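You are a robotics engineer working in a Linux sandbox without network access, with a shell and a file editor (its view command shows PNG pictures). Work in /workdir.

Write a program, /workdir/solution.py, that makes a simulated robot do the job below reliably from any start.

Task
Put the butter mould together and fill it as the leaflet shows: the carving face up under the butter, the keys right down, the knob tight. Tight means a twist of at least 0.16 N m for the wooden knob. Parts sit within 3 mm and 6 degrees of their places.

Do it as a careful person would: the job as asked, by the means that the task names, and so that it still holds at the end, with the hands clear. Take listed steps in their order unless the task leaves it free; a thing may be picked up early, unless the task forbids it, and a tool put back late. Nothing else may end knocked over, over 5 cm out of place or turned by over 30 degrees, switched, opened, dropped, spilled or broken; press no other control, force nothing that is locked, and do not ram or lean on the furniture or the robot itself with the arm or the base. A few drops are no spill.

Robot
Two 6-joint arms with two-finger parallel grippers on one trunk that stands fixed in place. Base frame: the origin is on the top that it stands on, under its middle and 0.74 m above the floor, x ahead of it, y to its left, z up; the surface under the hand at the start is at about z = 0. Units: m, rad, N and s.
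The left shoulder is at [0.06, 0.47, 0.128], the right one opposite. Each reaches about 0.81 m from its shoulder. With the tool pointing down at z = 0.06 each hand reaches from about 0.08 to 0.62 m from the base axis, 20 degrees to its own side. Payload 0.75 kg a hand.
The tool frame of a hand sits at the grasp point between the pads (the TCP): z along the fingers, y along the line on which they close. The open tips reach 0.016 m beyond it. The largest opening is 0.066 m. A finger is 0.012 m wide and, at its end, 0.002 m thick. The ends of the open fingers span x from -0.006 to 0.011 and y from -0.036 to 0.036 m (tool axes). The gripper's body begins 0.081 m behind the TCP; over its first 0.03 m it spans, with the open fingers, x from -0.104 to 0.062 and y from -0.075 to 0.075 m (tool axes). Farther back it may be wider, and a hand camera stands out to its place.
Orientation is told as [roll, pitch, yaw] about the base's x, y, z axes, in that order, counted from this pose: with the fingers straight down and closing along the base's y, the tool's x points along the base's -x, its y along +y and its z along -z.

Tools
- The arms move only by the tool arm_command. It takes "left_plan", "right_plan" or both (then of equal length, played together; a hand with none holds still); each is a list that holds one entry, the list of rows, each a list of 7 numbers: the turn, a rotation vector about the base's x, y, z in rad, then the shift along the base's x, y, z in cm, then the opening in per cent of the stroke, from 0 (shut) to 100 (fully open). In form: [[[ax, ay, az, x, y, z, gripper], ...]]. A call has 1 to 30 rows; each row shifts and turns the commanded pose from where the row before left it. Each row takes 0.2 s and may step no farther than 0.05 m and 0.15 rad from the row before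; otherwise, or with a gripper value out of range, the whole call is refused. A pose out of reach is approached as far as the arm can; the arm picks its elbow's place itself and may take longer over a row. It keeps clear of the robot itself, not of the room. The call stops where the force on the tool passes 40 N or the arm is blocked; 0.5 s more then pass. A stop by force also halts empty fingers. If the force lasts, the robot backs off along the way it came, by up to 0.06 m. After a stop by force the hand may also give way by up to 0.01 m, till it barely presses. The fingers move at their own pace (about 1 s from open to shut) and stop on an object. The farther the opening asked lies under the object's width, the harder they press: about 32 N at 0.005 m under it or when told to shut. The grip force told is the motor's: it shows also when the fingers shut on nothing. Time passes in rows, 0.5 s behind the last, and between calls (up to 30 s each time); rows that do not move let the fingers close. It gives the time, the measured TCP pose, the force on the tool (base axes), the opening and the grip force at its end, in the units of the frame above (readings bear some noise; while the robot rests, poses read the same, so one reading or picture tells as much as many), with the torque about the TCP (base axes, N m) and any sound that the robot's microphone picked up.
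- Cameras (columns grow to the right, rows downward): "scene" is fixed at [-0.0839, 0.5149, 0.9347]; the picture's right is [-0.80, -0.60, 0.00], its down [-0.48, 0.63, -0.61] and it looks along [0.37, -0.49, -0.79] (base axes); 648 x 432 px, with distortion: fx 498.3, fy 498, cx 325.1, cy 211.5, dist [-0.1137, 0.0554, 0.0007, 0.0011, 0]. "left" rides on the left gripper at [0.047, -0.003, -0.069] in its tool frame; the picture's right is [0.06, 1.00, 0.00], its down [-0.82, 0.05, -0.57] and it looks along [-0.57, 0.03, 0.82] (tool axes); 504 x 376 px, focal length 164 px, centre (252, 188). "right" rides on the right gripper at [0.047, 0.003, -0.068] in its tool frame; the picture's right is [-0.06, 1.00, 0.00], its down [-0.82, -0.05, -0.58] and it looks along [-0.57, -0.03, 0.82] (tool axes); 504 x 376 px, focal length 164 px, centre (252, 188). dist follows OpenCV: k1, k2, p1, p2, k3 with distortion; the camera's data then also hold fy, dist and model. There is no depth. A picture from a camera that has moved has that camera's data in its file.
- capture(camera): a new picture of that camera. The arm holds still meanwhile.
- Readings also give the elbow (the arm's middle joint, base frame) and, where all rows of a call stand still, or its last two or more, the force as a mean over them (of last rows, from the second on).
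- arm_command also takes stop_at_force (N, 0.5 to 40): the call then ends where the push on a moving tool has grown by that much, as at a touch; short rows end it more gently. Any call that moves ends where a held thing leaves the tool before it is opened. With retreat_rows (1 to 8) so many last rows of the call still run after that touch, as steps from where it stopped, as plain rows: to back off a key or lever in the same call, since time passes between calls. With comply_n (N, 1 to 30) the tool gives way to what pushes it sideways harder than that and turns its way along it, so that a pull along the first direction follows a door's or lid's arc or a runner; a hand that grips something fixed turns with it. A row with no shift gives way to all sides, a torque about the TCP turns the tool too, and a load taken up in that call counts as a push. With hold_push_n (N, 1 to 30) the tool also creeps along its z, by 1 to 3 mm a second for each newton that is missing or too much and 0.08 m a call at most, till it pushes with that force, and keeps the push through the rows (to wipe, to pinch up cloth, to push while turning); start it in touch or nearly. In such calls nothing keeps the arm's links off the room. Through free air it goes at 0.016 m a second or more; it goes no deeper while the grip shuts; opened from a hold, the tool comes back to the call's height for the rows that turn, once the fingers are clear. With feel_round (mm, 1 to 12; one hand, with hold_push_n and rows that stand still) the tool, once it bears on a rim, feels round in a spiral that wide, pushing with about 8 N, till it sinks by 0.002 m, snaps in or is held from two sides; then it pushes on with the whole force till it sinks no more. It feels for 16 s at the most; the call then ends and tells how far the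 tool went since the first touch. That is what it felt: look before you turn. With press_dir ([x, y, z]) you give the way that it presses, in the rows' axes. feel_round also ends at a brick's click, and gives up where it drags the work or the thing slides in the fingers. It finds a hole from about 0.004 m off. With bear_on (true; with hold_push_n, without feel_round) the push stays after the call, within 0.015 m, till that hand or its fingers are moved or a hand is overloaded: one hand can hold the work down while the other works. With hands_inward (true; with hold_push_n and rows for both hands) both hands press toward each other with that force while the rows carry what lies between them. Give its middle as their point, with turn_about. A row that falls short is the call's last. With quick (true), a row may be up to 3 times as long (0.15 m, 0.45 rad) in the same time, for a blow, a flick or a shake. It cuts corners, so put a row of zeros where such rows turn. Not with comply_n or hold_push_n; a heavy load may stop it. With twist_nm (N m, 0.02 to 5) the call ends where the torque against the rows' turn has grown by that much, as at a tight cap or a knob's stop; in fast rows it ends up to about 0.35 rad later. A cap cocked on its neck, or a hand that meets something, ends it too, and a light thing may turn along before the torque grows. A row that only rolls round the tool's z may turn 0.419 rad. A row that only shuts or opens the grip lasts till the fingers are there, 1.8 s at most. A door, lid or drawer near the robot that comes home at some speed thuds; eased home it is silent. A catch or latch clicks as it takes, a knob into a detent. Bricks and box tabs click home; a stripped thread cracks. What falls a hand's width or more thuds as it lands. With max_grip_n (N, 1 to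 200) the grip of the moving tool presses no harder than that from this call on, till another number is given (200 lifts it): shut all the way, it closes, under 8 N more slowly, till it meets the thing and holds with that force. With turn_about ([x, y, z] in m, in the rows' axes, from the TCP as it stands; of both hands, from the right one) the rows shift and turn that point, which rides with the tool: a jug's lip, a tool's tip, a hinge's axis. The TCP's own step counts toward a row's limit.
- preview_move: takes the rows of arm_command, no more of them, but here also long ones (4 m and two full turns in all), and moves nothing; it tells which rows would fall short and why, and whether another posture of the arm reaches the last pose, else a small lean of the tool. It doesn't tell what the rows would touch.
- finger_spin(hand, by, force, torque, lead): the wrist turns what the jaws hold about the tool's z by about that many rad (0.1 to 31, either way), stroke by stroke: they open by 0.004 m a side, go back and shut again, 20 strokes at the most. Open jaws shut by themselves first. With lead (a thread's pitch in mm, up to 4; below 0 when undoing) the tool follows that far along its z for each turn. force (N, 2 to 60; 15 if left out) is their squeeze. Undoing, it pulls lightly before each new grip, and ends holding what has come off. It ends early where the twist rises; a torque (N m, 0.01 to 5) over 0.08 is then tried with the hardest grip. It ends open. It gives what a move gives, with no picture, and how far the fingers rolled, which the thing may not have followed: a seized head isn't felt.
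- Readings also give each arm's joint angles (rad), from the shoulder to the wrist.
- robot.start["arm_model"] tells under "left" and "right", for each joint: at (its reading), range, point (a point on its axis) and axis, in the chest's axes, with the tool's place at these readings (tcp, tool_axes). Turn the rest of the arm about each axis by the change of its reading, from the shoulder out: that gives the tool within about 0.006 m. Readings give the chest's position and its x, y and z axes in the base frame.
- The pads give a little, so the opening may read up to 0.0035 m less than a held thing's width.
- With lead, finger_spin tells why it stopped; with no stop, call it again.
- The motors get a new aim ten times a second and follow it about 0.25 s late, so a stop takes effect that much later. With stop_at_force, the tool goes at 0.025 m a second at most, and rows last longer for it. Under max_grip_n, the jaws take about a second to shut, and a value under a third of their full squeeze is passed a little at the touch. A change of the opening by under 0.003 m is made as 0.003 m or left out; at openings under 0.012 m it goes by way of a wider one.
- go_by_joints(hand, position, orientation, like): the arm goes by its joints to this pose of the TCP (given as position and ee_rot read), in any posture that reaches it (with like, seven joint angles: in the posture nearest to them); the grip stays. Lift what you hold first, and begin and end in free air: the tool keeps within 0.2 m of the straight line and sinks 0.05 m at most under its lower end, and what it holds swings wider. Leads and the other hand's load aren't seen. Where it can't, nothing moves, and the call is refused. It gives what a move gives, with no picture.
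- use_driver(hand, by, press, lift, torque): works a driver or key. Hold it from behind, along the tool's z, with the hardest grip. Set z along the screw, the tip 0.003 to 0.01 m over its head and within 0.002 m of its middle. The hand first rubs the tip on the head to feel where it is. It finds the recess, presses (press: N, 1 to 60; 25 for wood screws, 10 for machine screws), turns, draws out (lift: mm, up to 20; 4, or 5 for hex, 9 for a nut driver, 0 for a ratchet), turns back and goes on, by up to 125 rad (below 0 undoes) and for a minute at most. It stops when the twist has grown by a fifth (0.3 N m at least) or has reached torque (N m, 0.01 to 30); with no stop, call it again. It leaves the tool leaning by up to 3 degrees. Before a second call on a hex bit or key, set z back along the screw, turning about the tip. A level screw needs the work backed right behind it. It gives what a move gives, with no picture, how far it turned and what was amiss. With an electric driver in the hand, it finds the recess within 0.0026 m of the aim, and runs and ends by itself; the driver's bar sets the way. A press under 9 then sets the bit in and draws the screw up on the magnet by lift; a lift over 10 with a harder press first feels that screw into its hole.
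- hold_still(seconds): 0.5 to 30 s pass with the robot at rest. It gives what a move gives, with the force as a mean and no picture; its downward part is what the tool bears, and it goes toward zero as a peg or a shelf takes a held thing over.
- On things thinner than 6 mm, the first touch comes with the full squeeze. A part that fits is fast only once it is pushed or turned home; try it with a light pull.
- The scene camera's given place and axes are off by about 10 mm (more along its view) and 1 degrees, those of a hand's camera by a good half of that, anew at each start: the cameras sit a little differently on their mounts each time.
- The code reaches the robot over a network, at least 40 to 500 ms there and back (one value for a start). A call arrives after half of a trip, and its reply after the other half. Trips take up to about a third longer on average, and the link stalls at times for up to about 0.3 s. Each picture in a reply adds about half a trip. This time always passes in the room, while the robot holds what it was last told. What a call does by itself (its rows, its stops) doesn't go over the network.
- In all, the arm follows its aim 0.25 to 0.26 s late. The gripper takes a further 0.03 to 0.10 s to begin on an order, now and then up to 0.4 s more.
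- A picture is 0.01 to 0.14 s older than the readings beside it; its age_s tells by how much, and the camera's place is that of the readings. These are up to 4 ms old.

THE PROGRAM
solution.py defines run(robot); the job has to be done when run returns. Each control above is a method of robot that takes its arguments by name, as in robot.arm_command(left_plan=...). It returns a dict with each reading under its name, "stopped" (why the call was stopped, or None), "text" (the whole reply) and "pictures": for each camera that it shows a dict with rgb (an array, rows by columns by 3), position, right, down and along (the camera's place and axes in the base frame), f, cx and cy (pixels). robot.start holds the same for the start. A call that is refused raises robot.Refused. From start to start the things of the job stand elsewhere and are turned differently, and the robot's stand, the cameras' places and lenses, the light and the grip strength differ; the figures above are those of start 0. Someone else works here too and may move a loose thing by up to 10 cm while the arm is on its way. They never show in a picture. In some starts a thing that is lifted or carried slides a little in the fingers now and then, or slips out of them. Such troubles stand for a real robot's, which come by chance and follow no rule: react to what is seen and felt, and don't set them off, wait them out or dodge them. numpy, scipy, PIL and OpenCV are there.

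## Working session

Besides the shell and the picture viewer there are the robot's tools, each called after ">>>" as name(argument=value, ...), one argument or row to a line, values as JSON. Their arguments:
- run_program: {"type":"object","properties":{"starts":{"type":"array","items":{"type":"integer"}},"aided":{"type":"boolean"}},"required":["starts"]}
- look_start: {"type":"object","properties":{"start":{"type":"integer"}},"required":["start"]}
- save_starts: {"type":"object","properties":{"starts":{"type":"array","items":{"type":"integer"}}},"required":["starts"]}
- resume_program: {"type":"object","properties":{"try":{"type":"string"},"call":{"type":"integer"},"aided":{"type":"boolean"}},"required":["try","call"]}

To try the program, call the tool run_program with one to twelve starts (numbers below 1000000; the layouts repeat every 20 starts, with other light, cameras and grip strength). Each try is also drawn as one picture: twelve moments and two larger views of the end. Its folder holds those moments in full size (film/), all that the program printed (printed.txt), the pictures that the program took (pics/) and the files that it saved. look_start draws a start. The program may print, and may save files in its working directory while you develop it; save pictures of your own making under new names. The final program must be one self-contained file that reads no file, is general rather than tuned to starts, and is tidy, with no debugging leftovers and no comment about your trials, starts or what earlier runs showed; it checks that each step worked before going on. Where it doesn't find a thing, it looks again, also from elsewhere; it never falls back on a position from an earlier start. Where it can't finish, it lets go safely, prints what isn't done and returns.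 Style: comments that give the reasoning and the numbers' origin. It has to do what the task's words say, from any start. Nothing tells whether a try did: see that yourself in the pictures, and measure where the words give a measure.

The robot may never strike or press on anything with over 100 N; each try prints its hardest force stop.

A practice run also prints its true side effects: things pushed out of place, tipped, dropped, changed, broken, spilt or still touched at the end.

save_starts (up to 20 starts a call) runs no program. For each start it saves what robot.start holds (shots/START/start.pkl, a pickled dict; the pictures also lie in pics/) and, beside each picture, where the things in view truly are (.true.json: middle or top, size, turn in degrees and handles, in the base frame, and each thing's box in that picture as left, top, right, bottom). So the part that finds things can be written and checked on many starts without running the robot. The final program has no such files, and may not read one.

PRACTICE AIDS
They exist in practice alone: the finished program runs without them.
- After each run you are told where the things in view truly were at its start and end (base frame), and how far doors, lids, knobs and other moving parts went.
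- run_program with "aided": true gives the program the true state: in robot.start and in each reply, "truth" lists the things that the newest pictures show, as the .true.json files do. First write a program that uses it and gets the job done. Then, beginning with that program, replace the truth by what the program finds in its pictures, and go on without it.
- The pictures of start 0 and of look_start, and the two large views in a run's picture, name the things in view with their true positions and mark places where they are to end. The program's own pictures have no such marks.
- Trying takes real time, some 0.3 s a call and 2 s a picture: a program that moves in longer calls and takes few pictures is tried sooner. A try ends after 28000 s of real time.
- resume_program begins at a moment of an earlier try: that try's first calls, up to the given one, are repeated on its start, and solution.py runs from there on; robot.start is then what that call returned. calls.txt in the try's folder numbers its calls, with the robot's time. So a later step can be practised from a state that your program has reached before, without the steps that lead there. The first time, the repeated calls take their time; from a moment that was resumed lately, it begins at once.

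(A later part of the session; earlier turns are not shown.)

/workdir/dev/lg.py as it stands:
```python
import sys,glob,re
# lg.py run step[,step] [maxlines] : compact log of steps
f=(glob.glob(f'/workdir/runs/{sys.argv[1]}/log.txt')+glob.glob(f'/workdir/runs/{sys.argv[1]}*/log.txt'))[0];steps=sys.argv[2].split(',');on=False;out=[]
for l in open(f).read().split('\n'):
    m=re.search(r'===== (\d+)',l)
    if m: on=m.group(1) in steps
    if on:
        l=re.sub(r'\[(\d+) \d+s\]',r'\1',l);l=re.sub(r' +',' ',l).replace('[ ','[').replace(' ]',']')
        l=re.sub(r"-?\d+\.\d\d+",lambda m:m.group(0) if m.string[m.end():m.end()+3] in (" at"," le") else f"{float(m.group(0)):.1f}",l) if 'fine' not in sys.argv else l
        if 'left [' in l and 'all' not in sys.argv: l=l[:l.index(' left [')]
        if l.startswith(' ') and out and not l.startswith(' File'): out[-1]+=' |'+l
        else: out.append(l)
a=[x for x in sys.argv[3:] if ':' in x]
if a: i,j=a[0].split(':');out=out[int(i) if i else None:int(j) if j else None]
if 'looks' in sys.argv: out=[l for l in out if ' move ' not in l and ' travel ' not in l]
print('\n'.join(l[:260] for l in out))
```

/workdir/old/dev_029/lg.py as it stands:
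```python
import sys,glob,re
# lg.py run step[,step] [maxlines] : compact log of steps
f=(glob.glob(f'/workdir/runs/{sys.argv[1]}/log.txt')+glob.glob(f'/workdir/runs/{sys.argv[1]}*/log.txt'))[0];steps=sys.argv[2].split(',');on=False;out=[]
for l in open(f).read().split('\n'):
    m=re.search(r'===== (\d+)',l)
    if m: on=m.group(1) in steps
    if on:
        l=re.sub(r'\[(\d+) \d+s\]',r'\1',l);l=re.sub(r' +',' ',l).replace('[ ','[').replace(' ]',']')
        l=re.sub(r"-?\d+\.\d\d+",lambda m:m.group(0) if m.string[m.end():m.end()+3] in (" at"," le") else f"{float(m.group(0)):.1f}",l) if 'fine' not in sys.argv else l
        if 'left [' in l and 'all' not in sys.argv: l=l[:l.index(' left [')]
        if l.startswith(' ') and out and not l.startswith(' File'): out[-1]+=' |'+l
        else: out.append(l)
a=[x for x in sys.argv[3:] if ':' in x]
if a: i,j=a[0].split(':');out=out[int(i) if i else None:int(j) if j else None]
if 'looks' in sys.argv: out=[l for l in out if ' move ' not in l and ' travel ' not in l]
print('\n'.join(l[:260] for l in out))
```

View /workdir/pics/a.png

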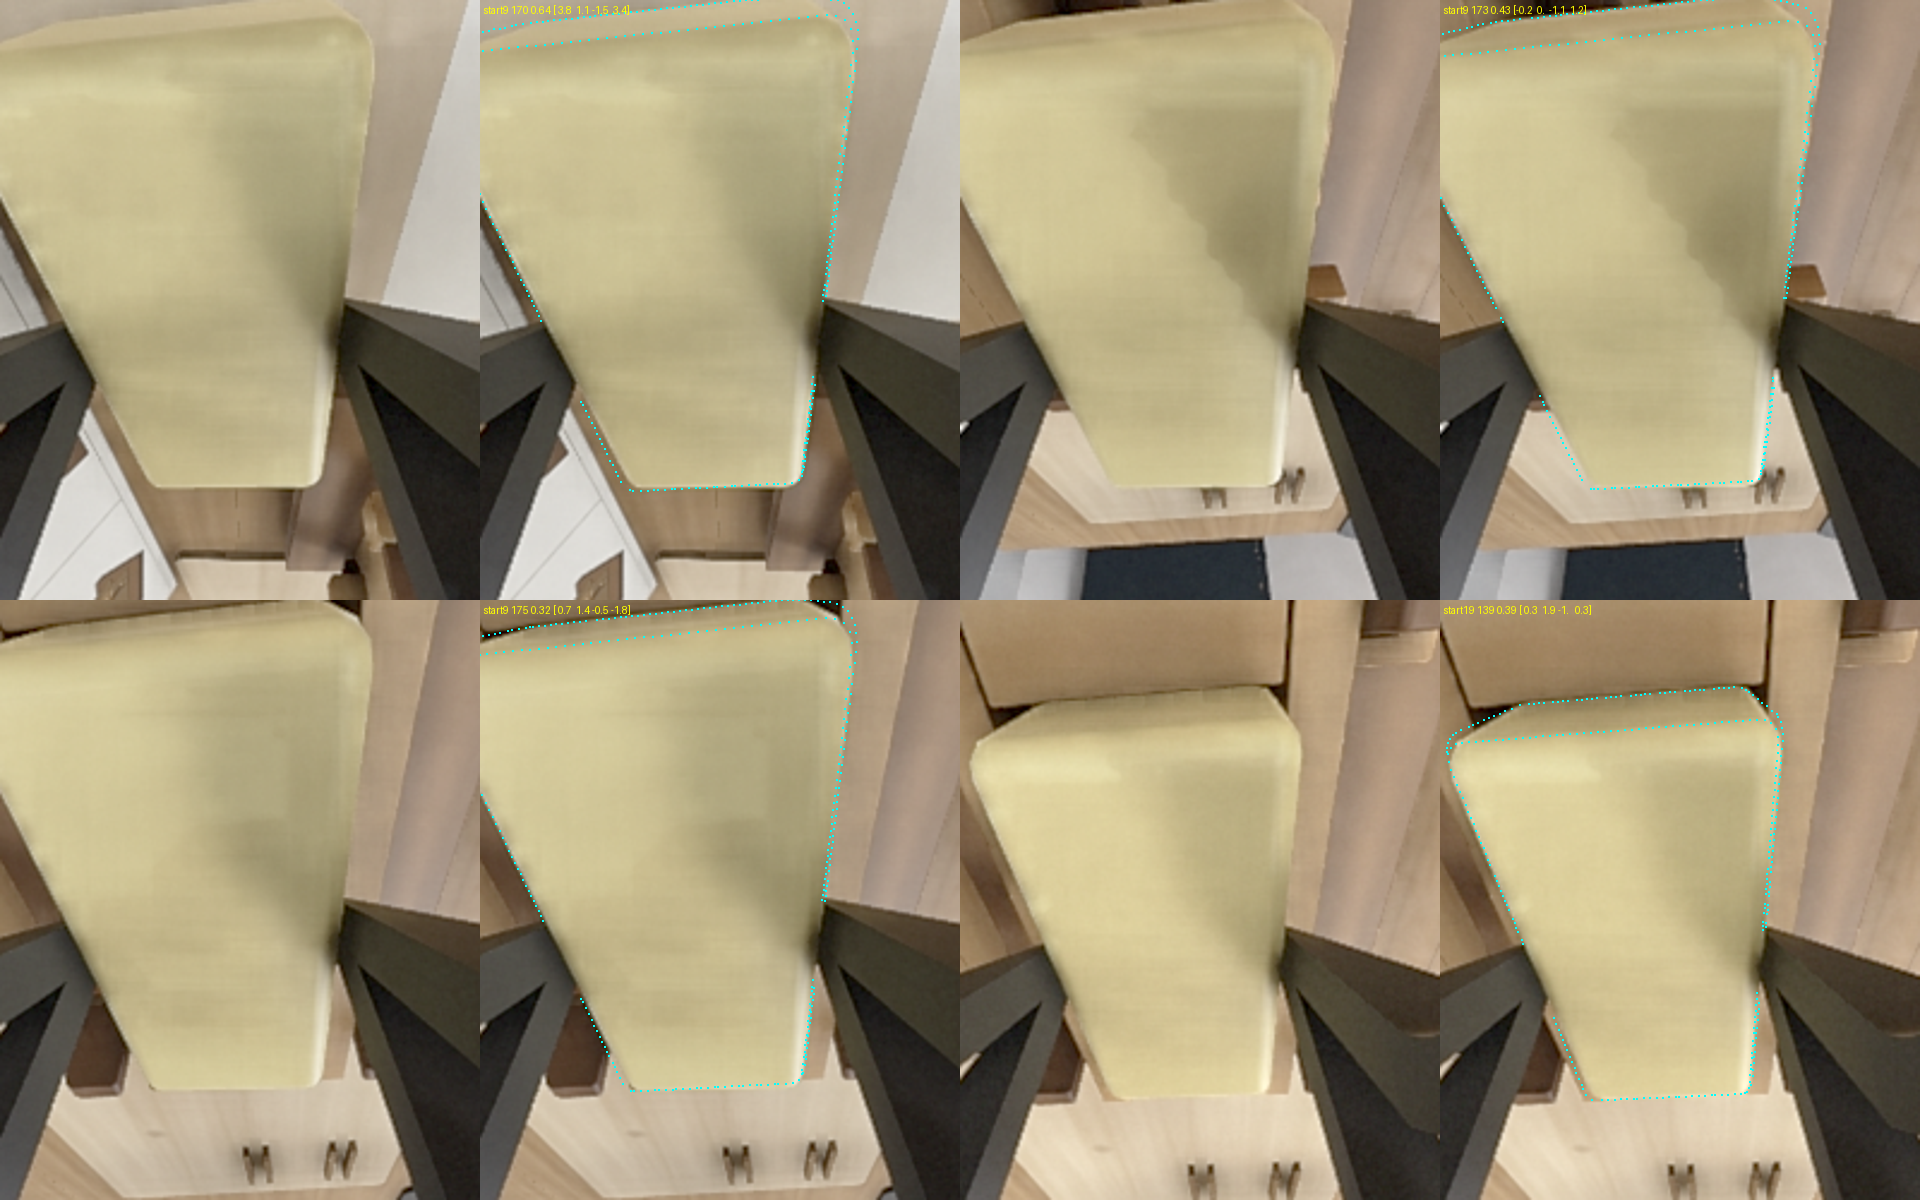

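```bash
cd /workdir && python3 dev/lk.py 032_start14 14,15,16 kn; python3 dev/lk.py 032_start5 15 kn :32
```

```text
591 ===== 14 knob
591 plan right knob 0 0 z [0 0 -1] x [0 1 0]
591 plan right knob 0 0 z [0 0 -1] x [0 1 0]
593 travel r off [-0.1 1.1 -2.2] [0.4 0.1 -0.2] q2 1.6 tw 0 w 52.1
594 look#163 0.78 | knob 0.77 at [137.8 -279.4 -13.9] [0.2 0.1 1.6]
595 move r off [1.1 1.3 0.5] [0.1 -0.2 0.2] q2 1.7 tw 0 w 52.1
596 look#164 0.77 | knob 0.79 at [137.8 -279.5 -14] [0.2 0.1 1.5]
597 move r off [0.7 0.8 0.1] [0.1 -0.2 0.2] q2 1.7 tw 0 w 52.1
598 grip 0 -> 34.4 33
599 move r off [-0.6 0.5 -0.9] [0.2 0.1 0] q2 1.7 tw 0 w 34.4
600 true wooden [472 -360 60] -90 0;
600 look#165 0.77 | 0.79 tips [-0.1 3.9 21.7] [0.3 -0.2 0.2]
603 travel r off [-1.1 0.3 -1.4] [-0.1 -0.2 -0.3] q2 1.2 tw 0 w 34.4
604 true wooden [330 -81 163] -156 0;
604 wide knob 0.39 to 0.45 at [-0.4 -0.1 -0.4 0.3 -0.6 0]
604 look#166 0.80 | 0.45 tips [0 -4.6 22.1] [0.3 0.2 0] | mould 0.82 at [-1.3 4.4 0.6] | now [-2.2 0.5 122.8] [0.5 -0.2 -64.6]
605 b [1.2 -1 0.8] tr [0 0 0]
606 true wooden [332 -81 141] -156 0;
606 look#167 0.79 | 0.63 tips [0 -4.6 22.1] [0.3 0.2 0] | mould 0.80 at [-1.3 4.2 0.6] | now [-1.1 1.4 101.4] [0.1 0.1 -64.2]
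607 b [0.4 0.1 1] tr [0 0 0]
608 b [-0.1 -0.9 0.8] tr [0 0 0]
609 b [1.6 0.8 0.7] tr [-0.1 -0.6 0.5]
610 b [-0.1 -0.1 -0.4] tr [0.9 -0.1 0.9]
611 b [-1.3 -1.2 -0.9] tr [0.9 -0.1 0.9]
612 b [-0.4 -0.6 -2.2] tr [0.9 -0.1 0.9]
613 true wooden [333 -81 131] -155 0;
613 look#168 0.81 | 0.51 tips [0 -4.6 22.1] [0.3 0.2 0] | mould 0.81 at [-1.2 4.3 0.6] | now [0.3 0.7 90.8] [0.2 0 -63.9]
613 entered [0.9 -0.1 0.9]
614 grip 0 -> 35 14
616 move r off [-0.6 -0.1 2.8] [0.7 -0.3 0.1] q2 1.3 tw 0 w 35
617 grip 52 -> 51.8 0.1
619 move r off [-0.7 0.6 -1] [-0.1 -0.1 0] q2 1.3 tw 0 w 51.8
620 true wooden [324 -167 40] -179 90;
620 look#169 0.77 | mould 0.82 at [-0.6 4.1 0.3] | kn [0.1 0.7 0.7 0 0 0]
620 wide knob 275.57 to 300.70 at [-12 -4.8 7.3 -5.4 1.8 -0.1]
620 TROUBLE the knob is not in its seat
621 grip 62 -> 61.9 0.1
622 move r off [-0.6 1.2 -2.2] [0.1 0 0.1] q2 1.2 tw 0 w 61.9
623 ===== 15 review
625 travel r off [-1.8 -1.3 32.1] [3.4 -2.7 0] q2 1.2 tw 0 w 65.8
626 look#170 0.73 | mould 0.78 at [-1.5 4.5 0.4]
626 ===== 16 knob
626 plan right knob 0 0 z [0 0 -1] x [0 1 0]
626 plan right knob 0 0 z [0 0 -1] x [0 1 0]
628 travel r off [-0.6 0.1 -1.4] [-0.2 -0.2 -0.1] q2 0.9 tw 0 w 51
629 look#171 0.72 | knob 0.28 at [-12.6 -2.2 97] [-5.5 1.6 -2]
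630 move r off [0.3 0.1 -1] [-0.1 -0.1 -0.2] q2 1.1 tw 0 w 51
631 look#172 0.77 | knob 0.36 at [-11.5 -2.4 96.9] [-5.5 1.6 -2.1]
632 move r off [1.1 1.4 -0.8] [0.2 -0.1 -0.1] q2 1.2 tw 0 w 51
633 grip 0 -> 0 23.5
633 TROUBLE the fingers have not closed well on the knob
634 grip 10 -> 10.1 0
527 ===== 15 knob
527 plan left knob inf None None
527 plan right knob 0 0 z [0 0 -1] x [0 1 0]
529 travel r off [0 1.8 -1.3] [0.4 -0.1 -0.2] q2 1.5 tw 0 w 51.9
530 look#151 0.79 | knob 0.78 at [137.6 -277.2 -13.9] [0.2 -0.3 -3.5]
531 move r off [1.2 0.2 0.5] [0.4 -0.4 -0.1] q2 1.6 tw 0 w 51.9
532 look#152 0.77 | knob 0.80 at [137.7 -277.3 -14] [0.2 -0.3 -3.5]
533 move r off [-0.3 1.5 0.1] [0.1 -0.1 0.1] q2 1.6 tw 0 w 51.9
534 grip 0 -> 34.5 33
535 move r off [-0.8 0.5 -1.6] [-0.1 0.1 -0.1] q2 1.5 tw 0 w 34.5
536 true wooden [470 -259 60] -90 0;
536 look#153 0.77 | 0.79 tips [0.2 4.6 22.6] [0.4 -0.1 0.1]
537 travel r off [-0.2 9.6 115] [12.6 -2.9 0.1] q2 1.3 tw 0 w 34.5
538 true wooden [194 19 161] -41 12;
538 wide knob 0.57 to 0.60 at [-1.6 1 1.6 2.1 2.2 0.6]
538 look#154 0.77 | 0.60 tips [0.2 3.7 21] [-2.7 -0.1 0.1] | mould 0.74 at [-2.8 0.5 0.4] | now [-137.7 9.8 122.2] [13.4 -6.7 45.2]
539 b [0.1 -0.6 -1] tr [0 0 0]
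540 true wooden [197 14 46] -37 3;
540 look#155 0.74 | 0.65 tips [0.1 3.6 20.8] [-2.8 -0.1 0.1] | mould 0.75 at [-2.4 0.4 0.6] | now [-135.2 0.2 7.5] [0.2 0.5 45]
541 b [-0.2 0 -0.4] tr [0 0 0]
542 true wooden [198 13 25] -37 4;
542 look#156 0.75 | 0.70 tips [0.2 3.7 21] [-3.5 -0.2 0.1] | mould 0.78 at [-2.2 0.8 0.8] | now [-134.9 -0.8 -13.8] [0.7 0.3 45]
543 b [1.1 -0.6 -0.3] tr [0 0 0]
544 b [0.9 -1.3 -0.8] tr [0 0 0]
545 b [0.9 -1.4 -3.8] tr [0 0 0]
546 true wooden [197 14 17] -37 4;
546 look#157 0.73 | 0.61 tips [0.2 3.7 21] [-3.5 -0.2 0.1]
547 relax r [-0.4 1.4 0.3]
548 grip 52 -> 52.2 0
549 move r off [-1.6 0.3 -2] [-0.2 0.3 -0.1] q2 1.2 tw 0 w 52.2
550 true wooden [197 14 17] -37 0;
550 look#158 0.78 | knob 0.63 at [-135.5 0.8 -21.1] [0.3 -0.5 45.2]
```

```bash
cd /workdir && python3 dev/lk.py 032_start9 6 en 14:; python3 dev/lk.py 032_start9 8,9,10 looks; python3 dev/lk.py 032_start9 14 en -14:; python3 dev/lk.py 032_start9 15 looks
```

```text
135 b [1.2 -0.7 3.2] tr [0 0 0]
136 true carved [334 -88 110] -90 22;
136 look#48 0.70 | 0.84 tips [0.2 -1.9 3.7] [-10.6 0 0.1] | mould 0.71 at [0.1 -1 0.1] | now [-1.1 -4.8 83.7] [-21.7 0.1 0.3] | en [0 -0.1 0 0.2 -0.2 -0.3] | en [0 0 0 0 0 0]
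137 b [2.3 0.3 0.3] tr [0 0 0]
138 true carved [333 -85 76] -90 22;
138 look#49 0.61 | 0.78 tips [0.2 -1.9 3.8] [-10.6 0 0.1] | mould 0.64 at [0.6 -0.8 -0.2] | now [-2.3 -2.3 48.8] [-22 0.3 0.2] | en [0 -0.1 0.1 0.4 -0.1 -0.1] | en [-0.1 0.2 0.1 0.3 -0.9 0.8]
139 b [1.7 0.6 0.4] tr [0 0 0]
140 true carved [334 -85 49] -90 23;
140 look#50 0.74 | 0.78 tips [0.2 -1.9 3.8] [-10.6 0 0.1] | mould 0.82 at [0.5 -0.8 -0.1] | now [-1.1 -2 21.9] [-22.3 -0.1 -0.1] | en [0.1 0 0 -0.5 -0.2 -0.2] | en [-0.1 0 0 0 -0.1 0]
141 b [2.1 0 0.8] tr [0 0 0]
142 true carved [333 -85 40] -90 11;
142 look#51 0.72 | 0.82 tips [0.2 -1.9 3.8] [-10.6 0 0.1] | mould 0.80 at [0.5 -1.1 -0.2] | now [-2.6 -1.1 12] [-10.8 0.4 0.2] | en [0 -0.1 0.1 -0.6 -0.2 0.4] | en [0 0.1 0 -0.3 0.1 0.2]
143 b [1.7 0.3 0.4] tr [0 0 0]
144 b [0.9 1.2 -0.8] tr [0 0 0]
145 b [0.7 2.1 -8.9] tr [0 0 0]
146 true end [335 -149 50] 90 9; carved [334 -87 35] -90 1;
146 look#52 0.57 | 0.82 tips [0.2 -1.9 3.8] [-10.6 0 0.1]
146 wide plinth 0.00 to 0.44 at [0.6 -1.1 0 0 0 1.2] | mould 0.56 at [0.3 -0.3 -0.3] | now [-1.1 -2.6 6.8] [-0.5 -0.2 0.2] | en [-0.6 -0.8 0.1 4.1 -0.4 0.6] | en [-0.1 -0.2 0 0.5 0 0.5]
146 TROUBLE the carved block does not go right down
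147 grip 0 -> 54 23
148 move l off [-0.6 -0.7 -1.3] [0.2 0.1 0.4] q2 0.3 tw 0 w 54
153 ===== 8 carved block
156 true carved [335 -91 129] -90 23;
156 look#54 0.72 | 0.78 tips [0.3 -3.4 10.1] [-9.5 -0.2 -0.1] | mould 0.70 at [0.3 -0.4 0] | now [-0.4 -9.3 102.5] [-23.3 0.2 0.1]
158 true carved [336 -86 113] -90 22;
158 look#55 0.67 | 0.79 tips [0.3 -3.4 10.1] [-9.5 -0.2 -0.1] | mould 0.68 at [0.3 -0.9 -0.1] | now [0.8 -3.3 86.7] [-21.8 -0.3 0]
160 look#56 0.64 | 0.80 tips [0.3 -3.4 10.1] [-9.5 -0.2 -0.1] | mould 0.63 at [0.5 -1 -0.3] | now [-1.5 -1.9 47.8] [-22.2 0.1 0.3]
161 STOPPED arm_command stopped in row 7 (left hand): the held thing left the tool; the commanded pose is now the measured one
161 TROUBLE the left arm was stopped in row 7 (left hand): the held thing left the tool; the commanded pose is now the measured one
163 grip 10 -> 10.1 0
165 ===== 9 search
168 true carved [336 -85 28] -89 0;
168 look#57 0.73
170 look#58 0.70
173 look#59 0.69
173 locate carved block True 0.86 at [0.7 0.6 1.1] [0.7 -0.9 0.9] 3
173 ===== 10 review
175 look#60 0.73 | mould 0.67 at [0.5 -0.8 -0.3]
175 wide end board 62.87 to 166.61 at [-0.3 0.9 1.1 7.5 0 1.8]
175 TROUBLE the end board is not in its seat
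176 grip 76 -> 65.9 0.1
276 b [-1.1 -1.1 -1.8] tr [-0.4 0 0]
277 b [-2.5 -0.6 -1.9] tr [-0.4 0 0]
278 b [-2.8 -0.7 -1.6] tr [-0.4 0 0]
279 b [-1.7 -0.5 -1.5] tr [-0.4 0 0]
280 b [-3.6 -1.2 -1.6] tr [-0.4 0 0]
281 true side [380 -85 53] -91 4; end [334 -144 49] 90 0;
281 look#93 0.78 | -0.24 tips [-0.1 -29 64.1] [-41.8 -1.4 1.6] | mould 0.78 at [0.5 -1.5 -0.2] | now [44.2 0.5 0] [-0.2 -0.3 -0.7] | en [-0.1 0.9 0 -0.2 -0.4 -0.3] | en [-0.1 0.7 0.1 -1.1 -0.5 0.2]
282 relax l [-1.4 0.3 -0.1]
283 grip 20 -> 19.5 0.2
284 grip 0 -> 11.5 8.4
285 STOPPED arm_command stopped in row 1 (left hand): the held thing left the tool; the commanded pose is now the measured one
285 TROUBLE the left arm was stopped in row 1 (left hand): the held thing left the tool; the commanded pose is now the measured one
287 grip 10 -> 10.1 0.1
288 move l off [0 -2 17.3] [-1.2 -0.7 0] q2 1.2 tw 0 w 10.1
289 ===== 15 search
292 true side [379 -86 53] -92 0;
292 look#94 0.73
294 look#95 0.73
297 look#96 0.76
297 locate side board True 0.88 at [43.8 0.3 0.3] [-0.1 0 -1.7] 3
```

```bash
cd /workdir && python3 dev/lk.py 032_start14 4 en 9:| cut -c1-200
```

```text
167 move l off [-0.6 -0.1 -2.6] [0.1 0.1 -0.1] q2 1.9 tw 0 w 11.5
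168 true side [260 280 74] -90 1;
168 look#55 0.83 | 0.80 tips [-0.7 -29.6 41.5] [-44.1 -0.2 -0.5]
170 travel l off [1.3 -4 65.5] [-4.3 -3.7 0] q2 0.7 tw 0 w 11.5
171 true side [413 -83 144] 86 5;
171 look#56 0.78 | 0.72 tips [-0.7 -29.8 41.4] [-44.6 0 -0.1] | mould 0.79 at [0.5 1.7 0.1] | now [81.7 -1.4 91.3] [-3.2 -4.2 -3.8] | en [0 -0.2 0 0.3 -0.3 0] | en [-0.1 0.1 0 -0.3 -0.2 0.2]
172 b [2.6 0.2 2.3] tr [0 0 0]
173 true side [411 -84 78] 86 1;
173 look#57 0.79 | 0.70 tips [-0.6 -29.9 41.4] [-44.6 0 -0.1] | mould 0.81 at [1.1 0.4 0] | now [76.4 1.4 24.5] [0.1 0.5 -3.8] | en [-0.2 0.5 0.1 -0.5 -0.2 0] | en [-0.1 0.3 0 -0.8 -0.4 0.9]
174 b [2 0 3.3] tr [0 0 0]
175 true side [413 -85 58] 86 1;
175 look#58 0.78 | 0.75 tips [-0.6 -29.9 41.4] [-44.6 0 -0.1] | mould 0.78 at [1.4 1.4 0.1] | now [78.2 -0.9 4] [0.2 0.4 -4.1] | en [0.1 -0.1 0.2 -0.2 -0.3 0] | en [0 0.1 0 -0.1 0 0.2]
176 b [1.8 1.9 -3.4] tr [0 0 0]
177 true side [414 -86 53] 86 0;
177 look#59 0.78 | 0.71 tips [-0.6 -29.5 41] [-45 0 -0.1] | mould 0.78 at [1.3 1.5 0.1] | now [79.8 -2.5 -0.6] [-0.1 0.1 -4] | en [0.1 -0.2 -0.1 -0.1 0 -0.3] | en [0.1 0 0 0 0.2 0.1]
178 b [0.4 2.1 -0.8] tr [0 0 0]
179 b [-0.9 -0.3 -0.8] tr [0 0 0]
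180 b [0.3 0.2 -0.8] tr [-0.6 -0.2 0]
181 b [-2.1 -0.1 -0.9] tr [-0.4 -0.1 0]
182 b [-4.7 -1.3 -1.3] tr [-0.4 -0.1 0]
183 true side [408 -83 54] 87 0;
183 look#60 0.72 | 0.71 tips [-0.6 -29.5 41.1] [-45 0 -0.1] | mould 0.81 at [1.8 1.6 0.1] | now [73.8 0.2 0.8] [0.3 -0.1 -3.6] | en [-0.5 -0.3 0.4 -2.2 0.2 -0.1] | en [0 0 0 -0.1 0 0]
184 move l off [-2.5 -1.2 0.2] [0.1 -0.2 -0.2] q2 0.8 tw 0 w 11.5
185 b [3.3 2.1 -2.3] tr [-0.4 -0.1 0]
186 b [0.9 0.5 -2.1] tr [-0.4 -0.1 0]
187 b [-1.2 0 -2] tr [0.2 0.2 -0.1]
188 b [-3.3 -0.8 -1.7] tr [-0.5 0.2 -0.1]
189 look#61 0.73 | 0.73 tips [-0.6 -30.6 41.1] [-45 -0.1 0.2] | mould 0.79 at [1.6 1.9 0.1] | now [74.7 3.3 -1.2] [-0.5 0.1 -3.7] | en [0.2 -0.1 0 -0.7 -0.1 0.6] | en [0 -0.1 0 0.1 0.1 -0.2]
190 move l off [-2.8 -1.5 1.3] [0 -0.2 -0.1] q2 0.8 tw 0 w 11.5
191 b [0.5 -0.5 -2] tr [-0.5 0.2 -0.1]
192 b [-0.5 0.1 -1.1] tr [-0.5 0.2 -0.1]
193 b [0.4 0 -1.2] tr [-0.8 0.3 -0.1]
194 b [-1.9 -0.4 -1.1] tr [-0.6 0.3 -0.1]
195 b [-4.1 -1.7 -2.1] tr [-0.6 0.3 -0.1]
196 true end [335 -142 49] -90 4;
196 look#62 0.61 | 0.71 tips [-0.6 -30.6 41.1] [-45 -0.1 0.2]
196 wide plinth 0.00 to 0.59 at [0.7 1.6 0 0 0 -1] | mould 0.81 at [2.6 1.9 -0.3] | now [72.5 1.9 0.3] [0 -0.1 -2.9] | en [-0.7 -0.6 0.4 -4 0.1 0.2] | en [0 0 0 0 0 0]
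197 move l off [-3.3 -1.3 0.2] [0.2 -0.1 -0.1] q2 0.8 tw 0.1 w 11.5
198 b [4.3 2.7 -2] tr [-0.6 0.3 -0.1]
199 b [1.6 1.1 -1.6] tr [-0.6 0.3 -0.1]
200 b [-1.3 -0.8 -1.6] tr [0.4 1 -0.1]
201 b [-3.3 -1.4 -1.7] tr [-0.4 0.5 -0.1]
202 true side [409 -80 53] 87 0;
202 look#63 0.66 | 0.73 tips [-0.6 -30.6 41.1] [-45 -0.1 0.2] | mould 0.80 at [1.9 2.1 -0.1] | now [74.3 4.6 -1.6] [-0.7 0 -3.5] | en [0.3 -0.4 -0.1 -1.2 -0.3 0.8] | en [0 -0.1 0 0.2 0.1 -0.3]
203 move l off [-3.6 -0.1 1] [0.1 -0.1 -0.1] q2 0.8 tw 0 w 11.5
204 b [0.4 -1 -1.6] tr [-0.4 0.5 -0.1]
205 b [-1.3 -0.4 -0.8] tr [-0.4 0.5 -0.1]
206 b [1.9 0.2 -0.6] tr [-1.2 0.2 -0.1]
207 b [0 0 -0.8] tr [0 0.3 -0.1]
208 b [0.7 -0.1 -0.6] tr [0 0.3 -0.1]
209 b [-0.6 -0.5 -0.5] tr [0 0.3 -0.1]
210 true side [402 -84 53] 86 0;
210 look#64 0.78 | 0.72 tips [-0.6 -30.6 41] [-45 -0.1 0.2] | mould 0.79 at [1.9 2.1 -0.1] | now [67.2 0.3 -0.8] [0.1 0 -3.8] | en [0.2 -0.1 0.1 -0.9 -0.3 0.9] | en [0 -0.1 0 0.1 0.1 -0.2]
210 entered [0 -1.5 -0.1]
211 b [2.7 2.1 -1.8] tr [0 -1.5 -0.1]
212 b [0.7 2.2 -1.2] tr [0 -1.5 -0.1]
213 b [-0.3 1.4 -1] tr [0.4 -0.1 -0.1]
214 b [-0.9 -0.2 -1.1] tr [0.3 0.7 -0.1]
215 b [-3.3 -0.6 -1.5] tr [0.3 0.7 -0.1]
216 look#65 0.79 | 0.73 tips [-0.5 -29.9 41] [-45 -0.3 0.6] | mould 0.81 at [1.8 2.1 -0.2] | now [66.4 -0.1 -0.4] [0.1 -0.7 -3.1] | en [0.3 -0.2 0 -0.9 -0.2 0.9] | en [0 0.1 0 -0.2 -0.1 0.2]
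217 move l off [-2.9 -1 1.1] [0.1 -0.2 -0.2] q2 0.9 tw 0 w 11.5
218 b [1.3 1.6 -2.1] tr [0.3 0.7 -0.1]
219 b [0.5 0.2 -1.8] tr [0.3 0.7 -0.1]
220 b [0.2 -0.1 -1.1] tr [0.6 0.8 -0.1]
221 b [-1.8 -0.3 -1.2] tr [0.7 0.7 -0.1]
222 b [-2.9 -0.9 -1.2] tr [0.7 0.7 -0.1]
223 true side [400 -82 53] 88 1; end [334 -142 49] -89 1; carved [332 -83 28] 91 0;
223 look#66 0.76 | 0.73 tips [-0.5 -29.9 41.1] [-45 -0.3 0.6] | mould 0.81 at [2 2.6 -0.2] | now [66.2 1 -0.5] [-0.1 -0.6 -2.8] | en [0.1 0.6 0.2 -1.2 -0.1 1] | en [0 0.3 0 -0.7 -0.3 0.9]
224 move l off [-3.8 -1.3 0.9] [0.1 0 0] q2 0.9 tw 0.1 w 11.5
225 b [1.9 1.5 -2] tr [0.7 0.7 -0.1]
226 b [1.4 0.5 -1.5] tr [0.7 0.7 -0.1]
227 b [0.3 0.4 -1.2] tr [1.6 1 -0.1]
228 b [0.5 -0.6 -1.2] tr [1.8 1.3 -0.1]
229 b [-1.8 -0.5 -1.3] tr [1.8 1.3 -0.1]
230 b [-1.8 -0.8 -1.6] tr [1.8 1.3 -0.1]
231 true end [333 -24 49] -89 0; side [397 -81 53] 89 0;
231 look#67 0.76 | 0.73 tips [-0.1 -30 41.1] [-45 -0.2 0.5] | mould 0.80 at [2 3.2 -0.3] | now [62.8 1.9 -0.8] [-0.1 -0.1 -1.4] | en [0.1 1.1 -0.1 -0.3 -0.2 1.7] | en [0 0.4 0 -0.9 -0.3 1.1]
231 entered [1.8 0.4 -0.1]
232 grip 0 -> 11.8 11.1
233 b [-1.5 2 -3.8] tr [1.8 0 0]
234 look#68 0.76 | 0.73 tips [0.3 -29.8 41] [-45.3 -0.4 0.3] | mould 0.79 at [1.9 3 -0.3] | now [63.1 0.2 -1.1] [-0.1 0.1 -1.3] | en [0.2 0.9 -0.1 -0.5 -0.3 0.9] | en [0 0.2 0 -0.5 -0.1 0.5]
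235 b [-2.6 -0.2 -0.2] tr [1.8 0 0]
236 b [-1.5 0.3 -0.1] tr [1.8 0 0]
237 b [-2.5 0.3 -0.2] tr [1.8 0 0]
238 b [-2.2 0.4 0] tr [1.8 0 0]
239 b [-2.2 0.2 0.2] tr [1.8 0 0]
240 b [-1.7 0.1 0.2] tr [1.8 0 0]
241 b [-2.3 -0.3 0.1] tr [1.8 0 0]
242 b [-1.3 0.5 0] tr [1.8 0 0]
243 b [-0.8 0.3 0.4] tr [1.8 0 0]
244 b [-1.5 -0.2 0.1] tr [1.8 0 0]
245 true side [368 -83 53] 90 0;
245 look#69 0.77 | 0.69 tips [0.4 -29.9 41] [-45.3 -0.3 0.1] | mould 0.82 at [1.9 3.2 -0.5] | now [33.2 0.7 -0.2] [0.2 0.2 0.3] | en [-0.3 1 0.1 -0.3 -0.4 0.7] | en [0 0.2 0 -0.5 -0.2 0.6]
246 relax l [0.7 -0.6 0.5]
247 grip 22 -> 21.8 0.1
248 move l off [-2.7 -1.7 3.1] [-0.1 -0.2 -0.2] q2 1.2 tw -0.1 w 21.8
249 look#70 0.74 | mould 0.82 at [1.3 3.5 -0.1] | en [0.1 0.6 0 -0.2 -0.2 0.4] | en [0.1 0.1 -0.1 -1 0.4 0.3]
250 travel l off [-1 -0.6 -0.7] [0.4 0.1 0.1] q2 0.8 tw 0 w 65.5
251 look#71 0.81 | mould 0.85 at [-0.6 3.6 0.2] | en [0.4 0.1 0 -0.6 0.4 -0.1] | en [0.1 0.4 -0.1 0.1 0.8 -0.2]
251 wide side board 292.38 to 504.17 at [2.8 -2 -1.6 0.1 -1.4 0.1]
251 TROUBLE the side board is not in its seat
252 grip 76 -> 65.5 0.1
```

```bash
cd /workdir; wc -l dev/g_*.py; cat dev/g_geom.py dev/g_shape.py dev/g_models.py
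```

```text
  365 dev/g_bench.py
  116 dev/g_geom.py
  258 dev/g_hand.py
  525 dev/g_job.py
   68 dev/g_models.py
  163 dev/g_shape.py
  229 dev/g_vision.py
 1724 total
import contextlib
import copy
import itertools

import cv2
import numpy as np
from scipy.linalg import block_diag
from scipy.spatial import ConvexHull
from scipy.spatial.transform import Rotation

MM = 1e-3
DEG = np.pi / 180
X, Y, Z = np.eye(3)
DOWN = np.diag([-1.0, 1.0, -1.0])  # the tool's axes when its roll, pitch and yaw read zero


# ---------------------------------------------------------------- poses (4 x 4 matrices)

def rot(vector):
    return cv2.Rodrigues(np.asarray(vector, float))[0]


def rotvec(R):
    return Rotation.from_matrix(R).as_rotvec()


def pose(p=(0, 0, 0), R=None, yaw=0.0):
    T = np.eye(4)
    T[:3, :3] = rot(Z * yaw) if R is None else R
    T[:3, 3] = p
    return T


def inv(T):
    return pose(-T[:3, :3].T @ T[:3, 3], T[:3, :3].T)


def apply(T, points):
    return np.asarray(points) @ T[:3, :3].T + T[:3, 3]


def nudged(T, step):
    """T shifted by step[:3] and turned about its own origin by step[3:], in the outer axes."""
    return pose(T[:3, 3] + step[:3], rot(step[3:]) @ T[:3, :3])


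def shifted(T, d):
    return pose(T[:3, 3] + d, T[:3, :3])


def gap(A, B):
    """The step for which nudged(B, step) is A."""
    return np.r_[A[:3, 3] - B[:3, 3], rotvec(A[:3, :3] @ B[:3, :3].T)]


def yaw_of(T):
    return np.arctan2(T[1, 0], T[0, 0])


def wrap(angle, period=2 * np.pi):
    return (angle + period / 2) % period - period / 2


def unit(v):
    return v / np.linalg.norm(v, axis=-1, keepdims=True)


def norm(v):
    return float(np.linalg.norm(v))


def spread(shift, turn, axes=np.eye(3), pivot=np.zeros(3)):
    """A pose's covariance from standard deviations in mm and degrees: one number, or one for each axis.

    The turns are about a point that lies at pivot from the pose's origin.
    """
    modes = np.kron(np.eye(2), axes)
    modes[:3, 3:] = np.cross(pivot, axes.T).T
    return modes * np.r_[np.ones(3) * shift * MM, np.ones(3) * turn * DEG] ** 2 @ modes.T


class Chain:
    """One arm's kinematics, from the model that the robot gives."""
    USED = [0, 1, 3, 4, 5, 6]  # the third of the seven listed joints has no travel

    def __init__(self, start, side):
        model = start["arm_model"][side]
        chest = np.array([0, 0, start["chest position"][2]])
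        self.at = np.array(model["at"])[self.USED]
        self.range = np.array(model["range"])[self.USED]
        self.point = np.array(model["point"])[self.USED] + chest
        self.axis = unit(np.array(model["axis"])[self.USED])
        axes = Rotation.from_matrix(np.array(model["tool_axes"]).T).as_matrix()
        self.tool = pose(model["tcp"] + chest, axes)

    def forward(self, q):
        """The tool's pose and its Jacobian (rows: shift, then turn)."""
        T, axes, points = np.eye(4), [], []
        for a, c, angle in zip(self.axis, self.point, q - self.at):
            axes.append(T[:3, :3] @ a)
            points.append(apply(T, c))
            R = rot(a * angle)
            T = T @ pose(c - R @ c, R)
        T = T @ self.tool
        return T, np.c_[np.cross(axes, T[:3, 3] - points), axes].T

    def inverse(self, T, q):
        """The joint angles near q that put the tool at T, or None."""
        for _ in range(25):
            now, J = self.forward(q)
            miss = gap(T, now)
            if norm(miss[:3]) < 1e-5 and norm(miss[3:]) < 1e-4:
                return q
            step = np.linalg.solve(J.T @ J + 1e-5 * np.eye(6), J.T @ miss)
            q = q + step * min(1.0, 0.35 / np.abs(step).max())
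        return None


# ---------------------------------------------------------------- shapes

def box(x, y, z):
    """The corners of a box, in mm; a single number stands for that much to either side."""
    spans = [(-s, s) if np.isscalar(s) else s for s in (x, y, z)]
    return np.array([[a, b, c] for a in spans[0] for b in spans[1] for c in spans[2]], float)


def slab(outline, half):
    """An outline of (x, z) points, drawn out along y."""
    return np.array([[x, y, z] for x, z in outline for y in (-half, half)], float)


def turned(profile, sides=24):
    """A turned piece from (radius, z) points."""
    angles = np.arange(sides) * 2 * np.pi / sides
    return np.array([[r * np.cos(a), r * np.sin(a), z] for r, z in profile for a in angles])


def rounded(x, y, radius, levels):
    """A plate with round corners; levels are (inset, z) pairs."""
    angles = np.linspace(0, np.pi / 2, 5)
    return np.array([[sx * (x - radius + (radius - inset) * np.cos(a)),
                      sy * (y - radius + (radius - inset) * np.sin(a)), z]
                     for inset, z in levels for sx in (-1, 1) for sy in (-1, 1) for a in angles])


def rectangle(x, y, z):
    c = box(x, y, (z, z))[[0, 2, 6, 4]]
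    return [(c[i], c[(i + 1) % 4]) for i in range(4)]


def oval(x, y, z, long, wide, angle):
    """The sides of a level ellipse with these half axes; the long one is turned from x by angle (degrees)."""
    t = np.arange(17) * np.pi / 8
    c = apply(pose((x, y, z), yaw=angle * DEG), np.c_[long * np.cos(t), wide * np.sin(t), 0 * t])
    return list(zip(c, c[1:]))


class Solid:
    """A convex piece: the points x with normal . x + offset <= 0 for all its faces."""

    def __init__(self, corners):
        self.hull = ConvexHull(corners)
        planes = np.unique(self.hull.equations.round(7), axis=0)
        self.normal, self.offset = planes[:, :3], planes[:, 3]
        self.centre = corners.mean(0)
        self.radius = np.linalg.norm(corners - self.centre, axis=1).max()

    def depth(self, points):
        """How far inside the points lie (below zero: at least that far outside)."""
        return -(points @ self.normal.T + self.offset).max(1)

    def edges(self):
        h = self.hull
        for i, neighbours in enumerate(h.neighbors):
            for k, j in enumerate(neighbours):
                if j > i and h.equations[i, :3] @ h.equations[j, :3] < 0.99999:
                    a, b = h.points[np.delete(h.simplices[i], k)]
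                    yield a, b, h.equations[i, :3], h.equations[j, :3]

    def hides(self, eye, points):
        """Which lines of sight pass through the piece, shrunk a little so that it spares its own edges."""
        ray = points - eye
        along = np.clip(ray @ (self.centre - eye) / (ray * ray).sum(1), 0, 1)
        near = np.linalg.norm(eye + along[:, None] * ray - self.centre, axis=1) < self.radius
        if near.any():
            slope = ray[near] @ self.normal.T + 1e-12
            cut = -(self.normal @ eye + self.offset + 0.1 * MM) / slope
            enter = np.where(slope < 0, cut, 0).max(1)
            leave = np.where(slope > 0, cut, 1).min(1)
            near[near] = np.maximum(enter, 0) < np.minimum(leave, 1)
        return near


class Shape:
    """A rigid thing made of convex pieces (mm), with a point on each mm of its edges.

    marks are edges that lie in an upward face: the rim of a shallow slot, a carving, a sheet of paper.
    """

    def __init__(self, *pieces, marks=()):
        self.solids = [Solid(p * MM) for p in pieces]
        self.corners = np.vstack(pieces) * MM
        self.centre = (self.corners.min(0) + self.corners.max(0)) / 2
        self.radius = np.linalg.norm(self.corners - self.centre, axis=1).max()
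        runs = [self._run(a * MM, b * MM, Z, Z, 1.0) for a, b in marks]
        for solid in self.solids:
            others = [s for s in self.solids if s is not solid]
            for a, b, n1, n2 in solid.edges():
                # Where faces meet at under 40 degrees, the edge shows only as an outline.
                run = self._run(a, b, n1, n2, float(n1 @ n2 < np.cos(40 * DEG)))
                # An edge is gone where another piece lies against one of its faces.
                free = np.ones(len(run), bool)
                for face, other_face in ((n1, n2), (n2, n1)):
                    probe = run[:, :3] + 0.05 * MM * (face - unit(other_face - face * (n1 @ n2)))
                    for other in others:
                        free &= other.depth(probe) < 0
                runs.append(run[free])
        table = np.vstack(runs)
        self.points, self.steps, self.n1, self.n2 = (table[:, i:i + 3] for i in (0, 3, 6, 9))
        self.crease = table[:, 12] > 0
        self.probes = np.vstack([self.points[::3], [s.centre for s in self.solids]])  # for collision tests

    @staticmethod
    def _run(a, b, n1, n2, crease):
        count = max(1, round(norm(b - a) / MM))
        points = a + np.outer((np.arange(count) + 0.5) / count, b - a)
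        return np.c_[points, np.tile(np.r_[(b - a) / count, n1, n2, crease], (count, 1))]

    def depth(self, points):
        return np.max([s.depth(points) for s in self.solids], axis=0)

    def hides(self, eye, points):
        hidden = np.zeros(len(points), bool)
        for solid in self.solids:
            hidden |= solid.hides(eye, points)
        return hidden


class Placed:
    """Something with a pose T in the base frame. If it rides on a carrier, it moves with that."""
    carrier = None

    @property
    def T(self):
        return self.carrier.T @ self.local if self.carrier else self.local

    @T.setter
    def T(self, T):
        self.local = inv(self.carrier.T) @ T if self.carrier else T

    def ride(self, carrier):
        self.carrier, self.T = carrier, self.T


class Body(Placed):
    def __init__(self, shape, T, name=""):
        self.shape, self.T, self.name = shape, T, name
        self.seat = None  # its place in the plinth's frame, once it has been put there
        self.score = 0.0  # its support in the newest picture
        self.grounded = False  # whether a hand keeps it pressed onto the plinth

    @property
    def corners(self):
        return apply(self.T, self.shape.corners)

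    def hides(self, eye, points):
        back = inv(self.T)
        return self.shape.hides(apply(back, eye), apply(back, points))

    def depth(self, points):
        return self.shape.depth(apply(inv(self.T), points))


def clearance(a, b):
    """About how far apart two bodies are; below zero, how deep they run into each other."""
    apart = norm(apply(a.T, a.shape.centre) - apply(b.T, b.shape.centre)) - a.shape.radius - b.shape.radius
    if apart > 0.03:
        return apart
    return -max(p.depth(apply(q.T, q.shape.probes)).max() for p, q in ((a, b), (b, a)))


# ---------------------------------------------------------------- the kit
# Sizes in mm, measured in close pictures. Each part's origin is the middle of its underside,
# and its axes are those that it has in the finished mould, whose length runs along y.

SLOT_Y = 59.0
PLINTH = Shape(box(90, 110, (0, 22)),
               marks=[e for s in (-1, 1) for e in rectangle(28.6, (s * SLOT_Y - 9.6, s * SLOT_Y + 9.6), 22)])


def _end_board():
    pieces = [box(28, 9, (0, 70))]
    for s in (-1, 1):
        z = (29, 50)
        pieces += [box((s * 28, s * 39), 9, z), box((s * 55, s * 64), 9, z),
                   box((s * 39, s * 55), (4, 9), z), box((s * 39, s * 55), (-9, -4), z)]
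    return Shape(*pieces)


def _side_board():
    pieces = [box(6, 90, (0, 20)), box(6, 90, (43, 62)), box(6, 49.4, (20, 43))]
    return Shape(*pieces, *[box(6, (s * 68.6, s * 90), (20, 43)) for s in (-1, 1)])


END_BOARD, SIDE_BOARD = _end_board(), _side_board()
KEY = Shape(slab([(-7.2, 0), (0, 0), (3.5, 8.5), (3.5, 34.5), (-9.5, 34.5), (-9.5, 8.5)], 3.5),
            slab([(-9.5, 34.5), (9.5, 34.5), (9.5, 66.5), (8, 70), (4, 72), (-9.5, 72)], 3.5))
# The carving is a flower between two sprays of leaves; the block matches well only with that face up.
_PETALS = [oval(11.55 * np.cos(a * DEG), 11.55 * np.sin(a * DEG), 12, 7.5, 2.7, a) for a in range(0, 360, 45)]
_LEAVES = [oval(s * 5.55, e * y, 12, 5.75, 2.1, s * e * 50)
           for s in (-1, 1) for e in (-1, 1) for y in (26.15, 33.2, 40.2)]
BLOCK = Shape(box(27.3, 49.4, (0, 12)), marks=[side for cut in _PETALS + _LEAVES for side in cut])
BUTTER = Shape(rounded(26, 48, 4, [(4, 0), (1.2, 1.2), (0, 4), (0, 34), (1.2, 36.8), (4, 38)]))
PRESSER = Shape(box(27, 49, (0, 10.8)), turned([(11, 10.8), (11, 32)]), turned([(4, 32), (4, 44)], 12))
KNOB = Shape(turned([(11, 0), (11, 8)]),
             turned([(11, 8), (17.2, 15), (18, 17), (18, 29), (17, 31), (15, 32.2), (7, 33)]))
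NAMES = {END_BOARD: "end board", BLOCK: "carved block", SIDE_BOARD: "side board", KEY: "key",
         BUTTER: "butter", PRESSER: "presser", KNOB: "knob"}
# One tray holds the side boards between rails; the other has holders for the keys and a sheet of paper.
RAILS = [(-100, 70), (-15, 70)]
HOLDERS = [(-112.3, y) for y in (125.1, 65.1, 5.1, -54.9)]
_TRAY = rounded(165, 175, 10, [(0, 0), (0, 10)])
MOULD_TRAY = Shape(_TRAY, *[box((x + s * 6.5, x + s * 13), (y - 40, y + 40), (10, 22))
                            for x, y in RAILS for s in (-1, 1)])
BUTTER_TRAY = Shape(_TRAY, *[box((x - 15.2, x + 8.7), (y - 9.7, y + 9.7), (10, 32)) for x, y in HOLDERS],
                    marks=rectangle((-40, 45.7), (24.4, 150.5), 10))
LEAFLET = Shape(slab([(0, 0), (124, 265), (193, 0)], 210))
TRUNK = Body(Shape(turned([(55, 0), (55, 500)], 12)), np.eye(4))  # the robot's own post and its foot


# The gripper, in the tool's axes. The fingers were measured in the hands' pictures, with y counted
# from their gripping faces; they lean inward and touch a thing only with the last few mm.
TIP = np.array([3.2, 0, 16.3]) * MM  # between the middles of the fingers' ends
STROKE = 66 * MM


def _fingers(*pieces):
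    return [Shape(*[np.vstack(p) * [1, s, 1] for p in pieces]) for s in (-1, 1)]


_END = box((-1.7, 8.2), (0, 1.55), (16.3, 16.3))
FINGERTIPS = _fingers([_END, box((-18.3, 17.4), (4.5, 22.1), (-30, -30))])
FINGERS = _fingers([_END, box((-29, 23.4), (7.5, 35.4), (-60, -60))],
                   [box((-22, 21), (6, 27), (-40, -40)), box((-29, 26), (7, 45), (-47, -80))])
# The gripper's body as the robot's description gives it, and a 42 mm housing behind the camera's lens.
PALM = Shape(box((-104, 62), 75, (-160, -81)),
             slab([(64, -57), (30, -81), (43, -100), (77, -76)], 24))
```

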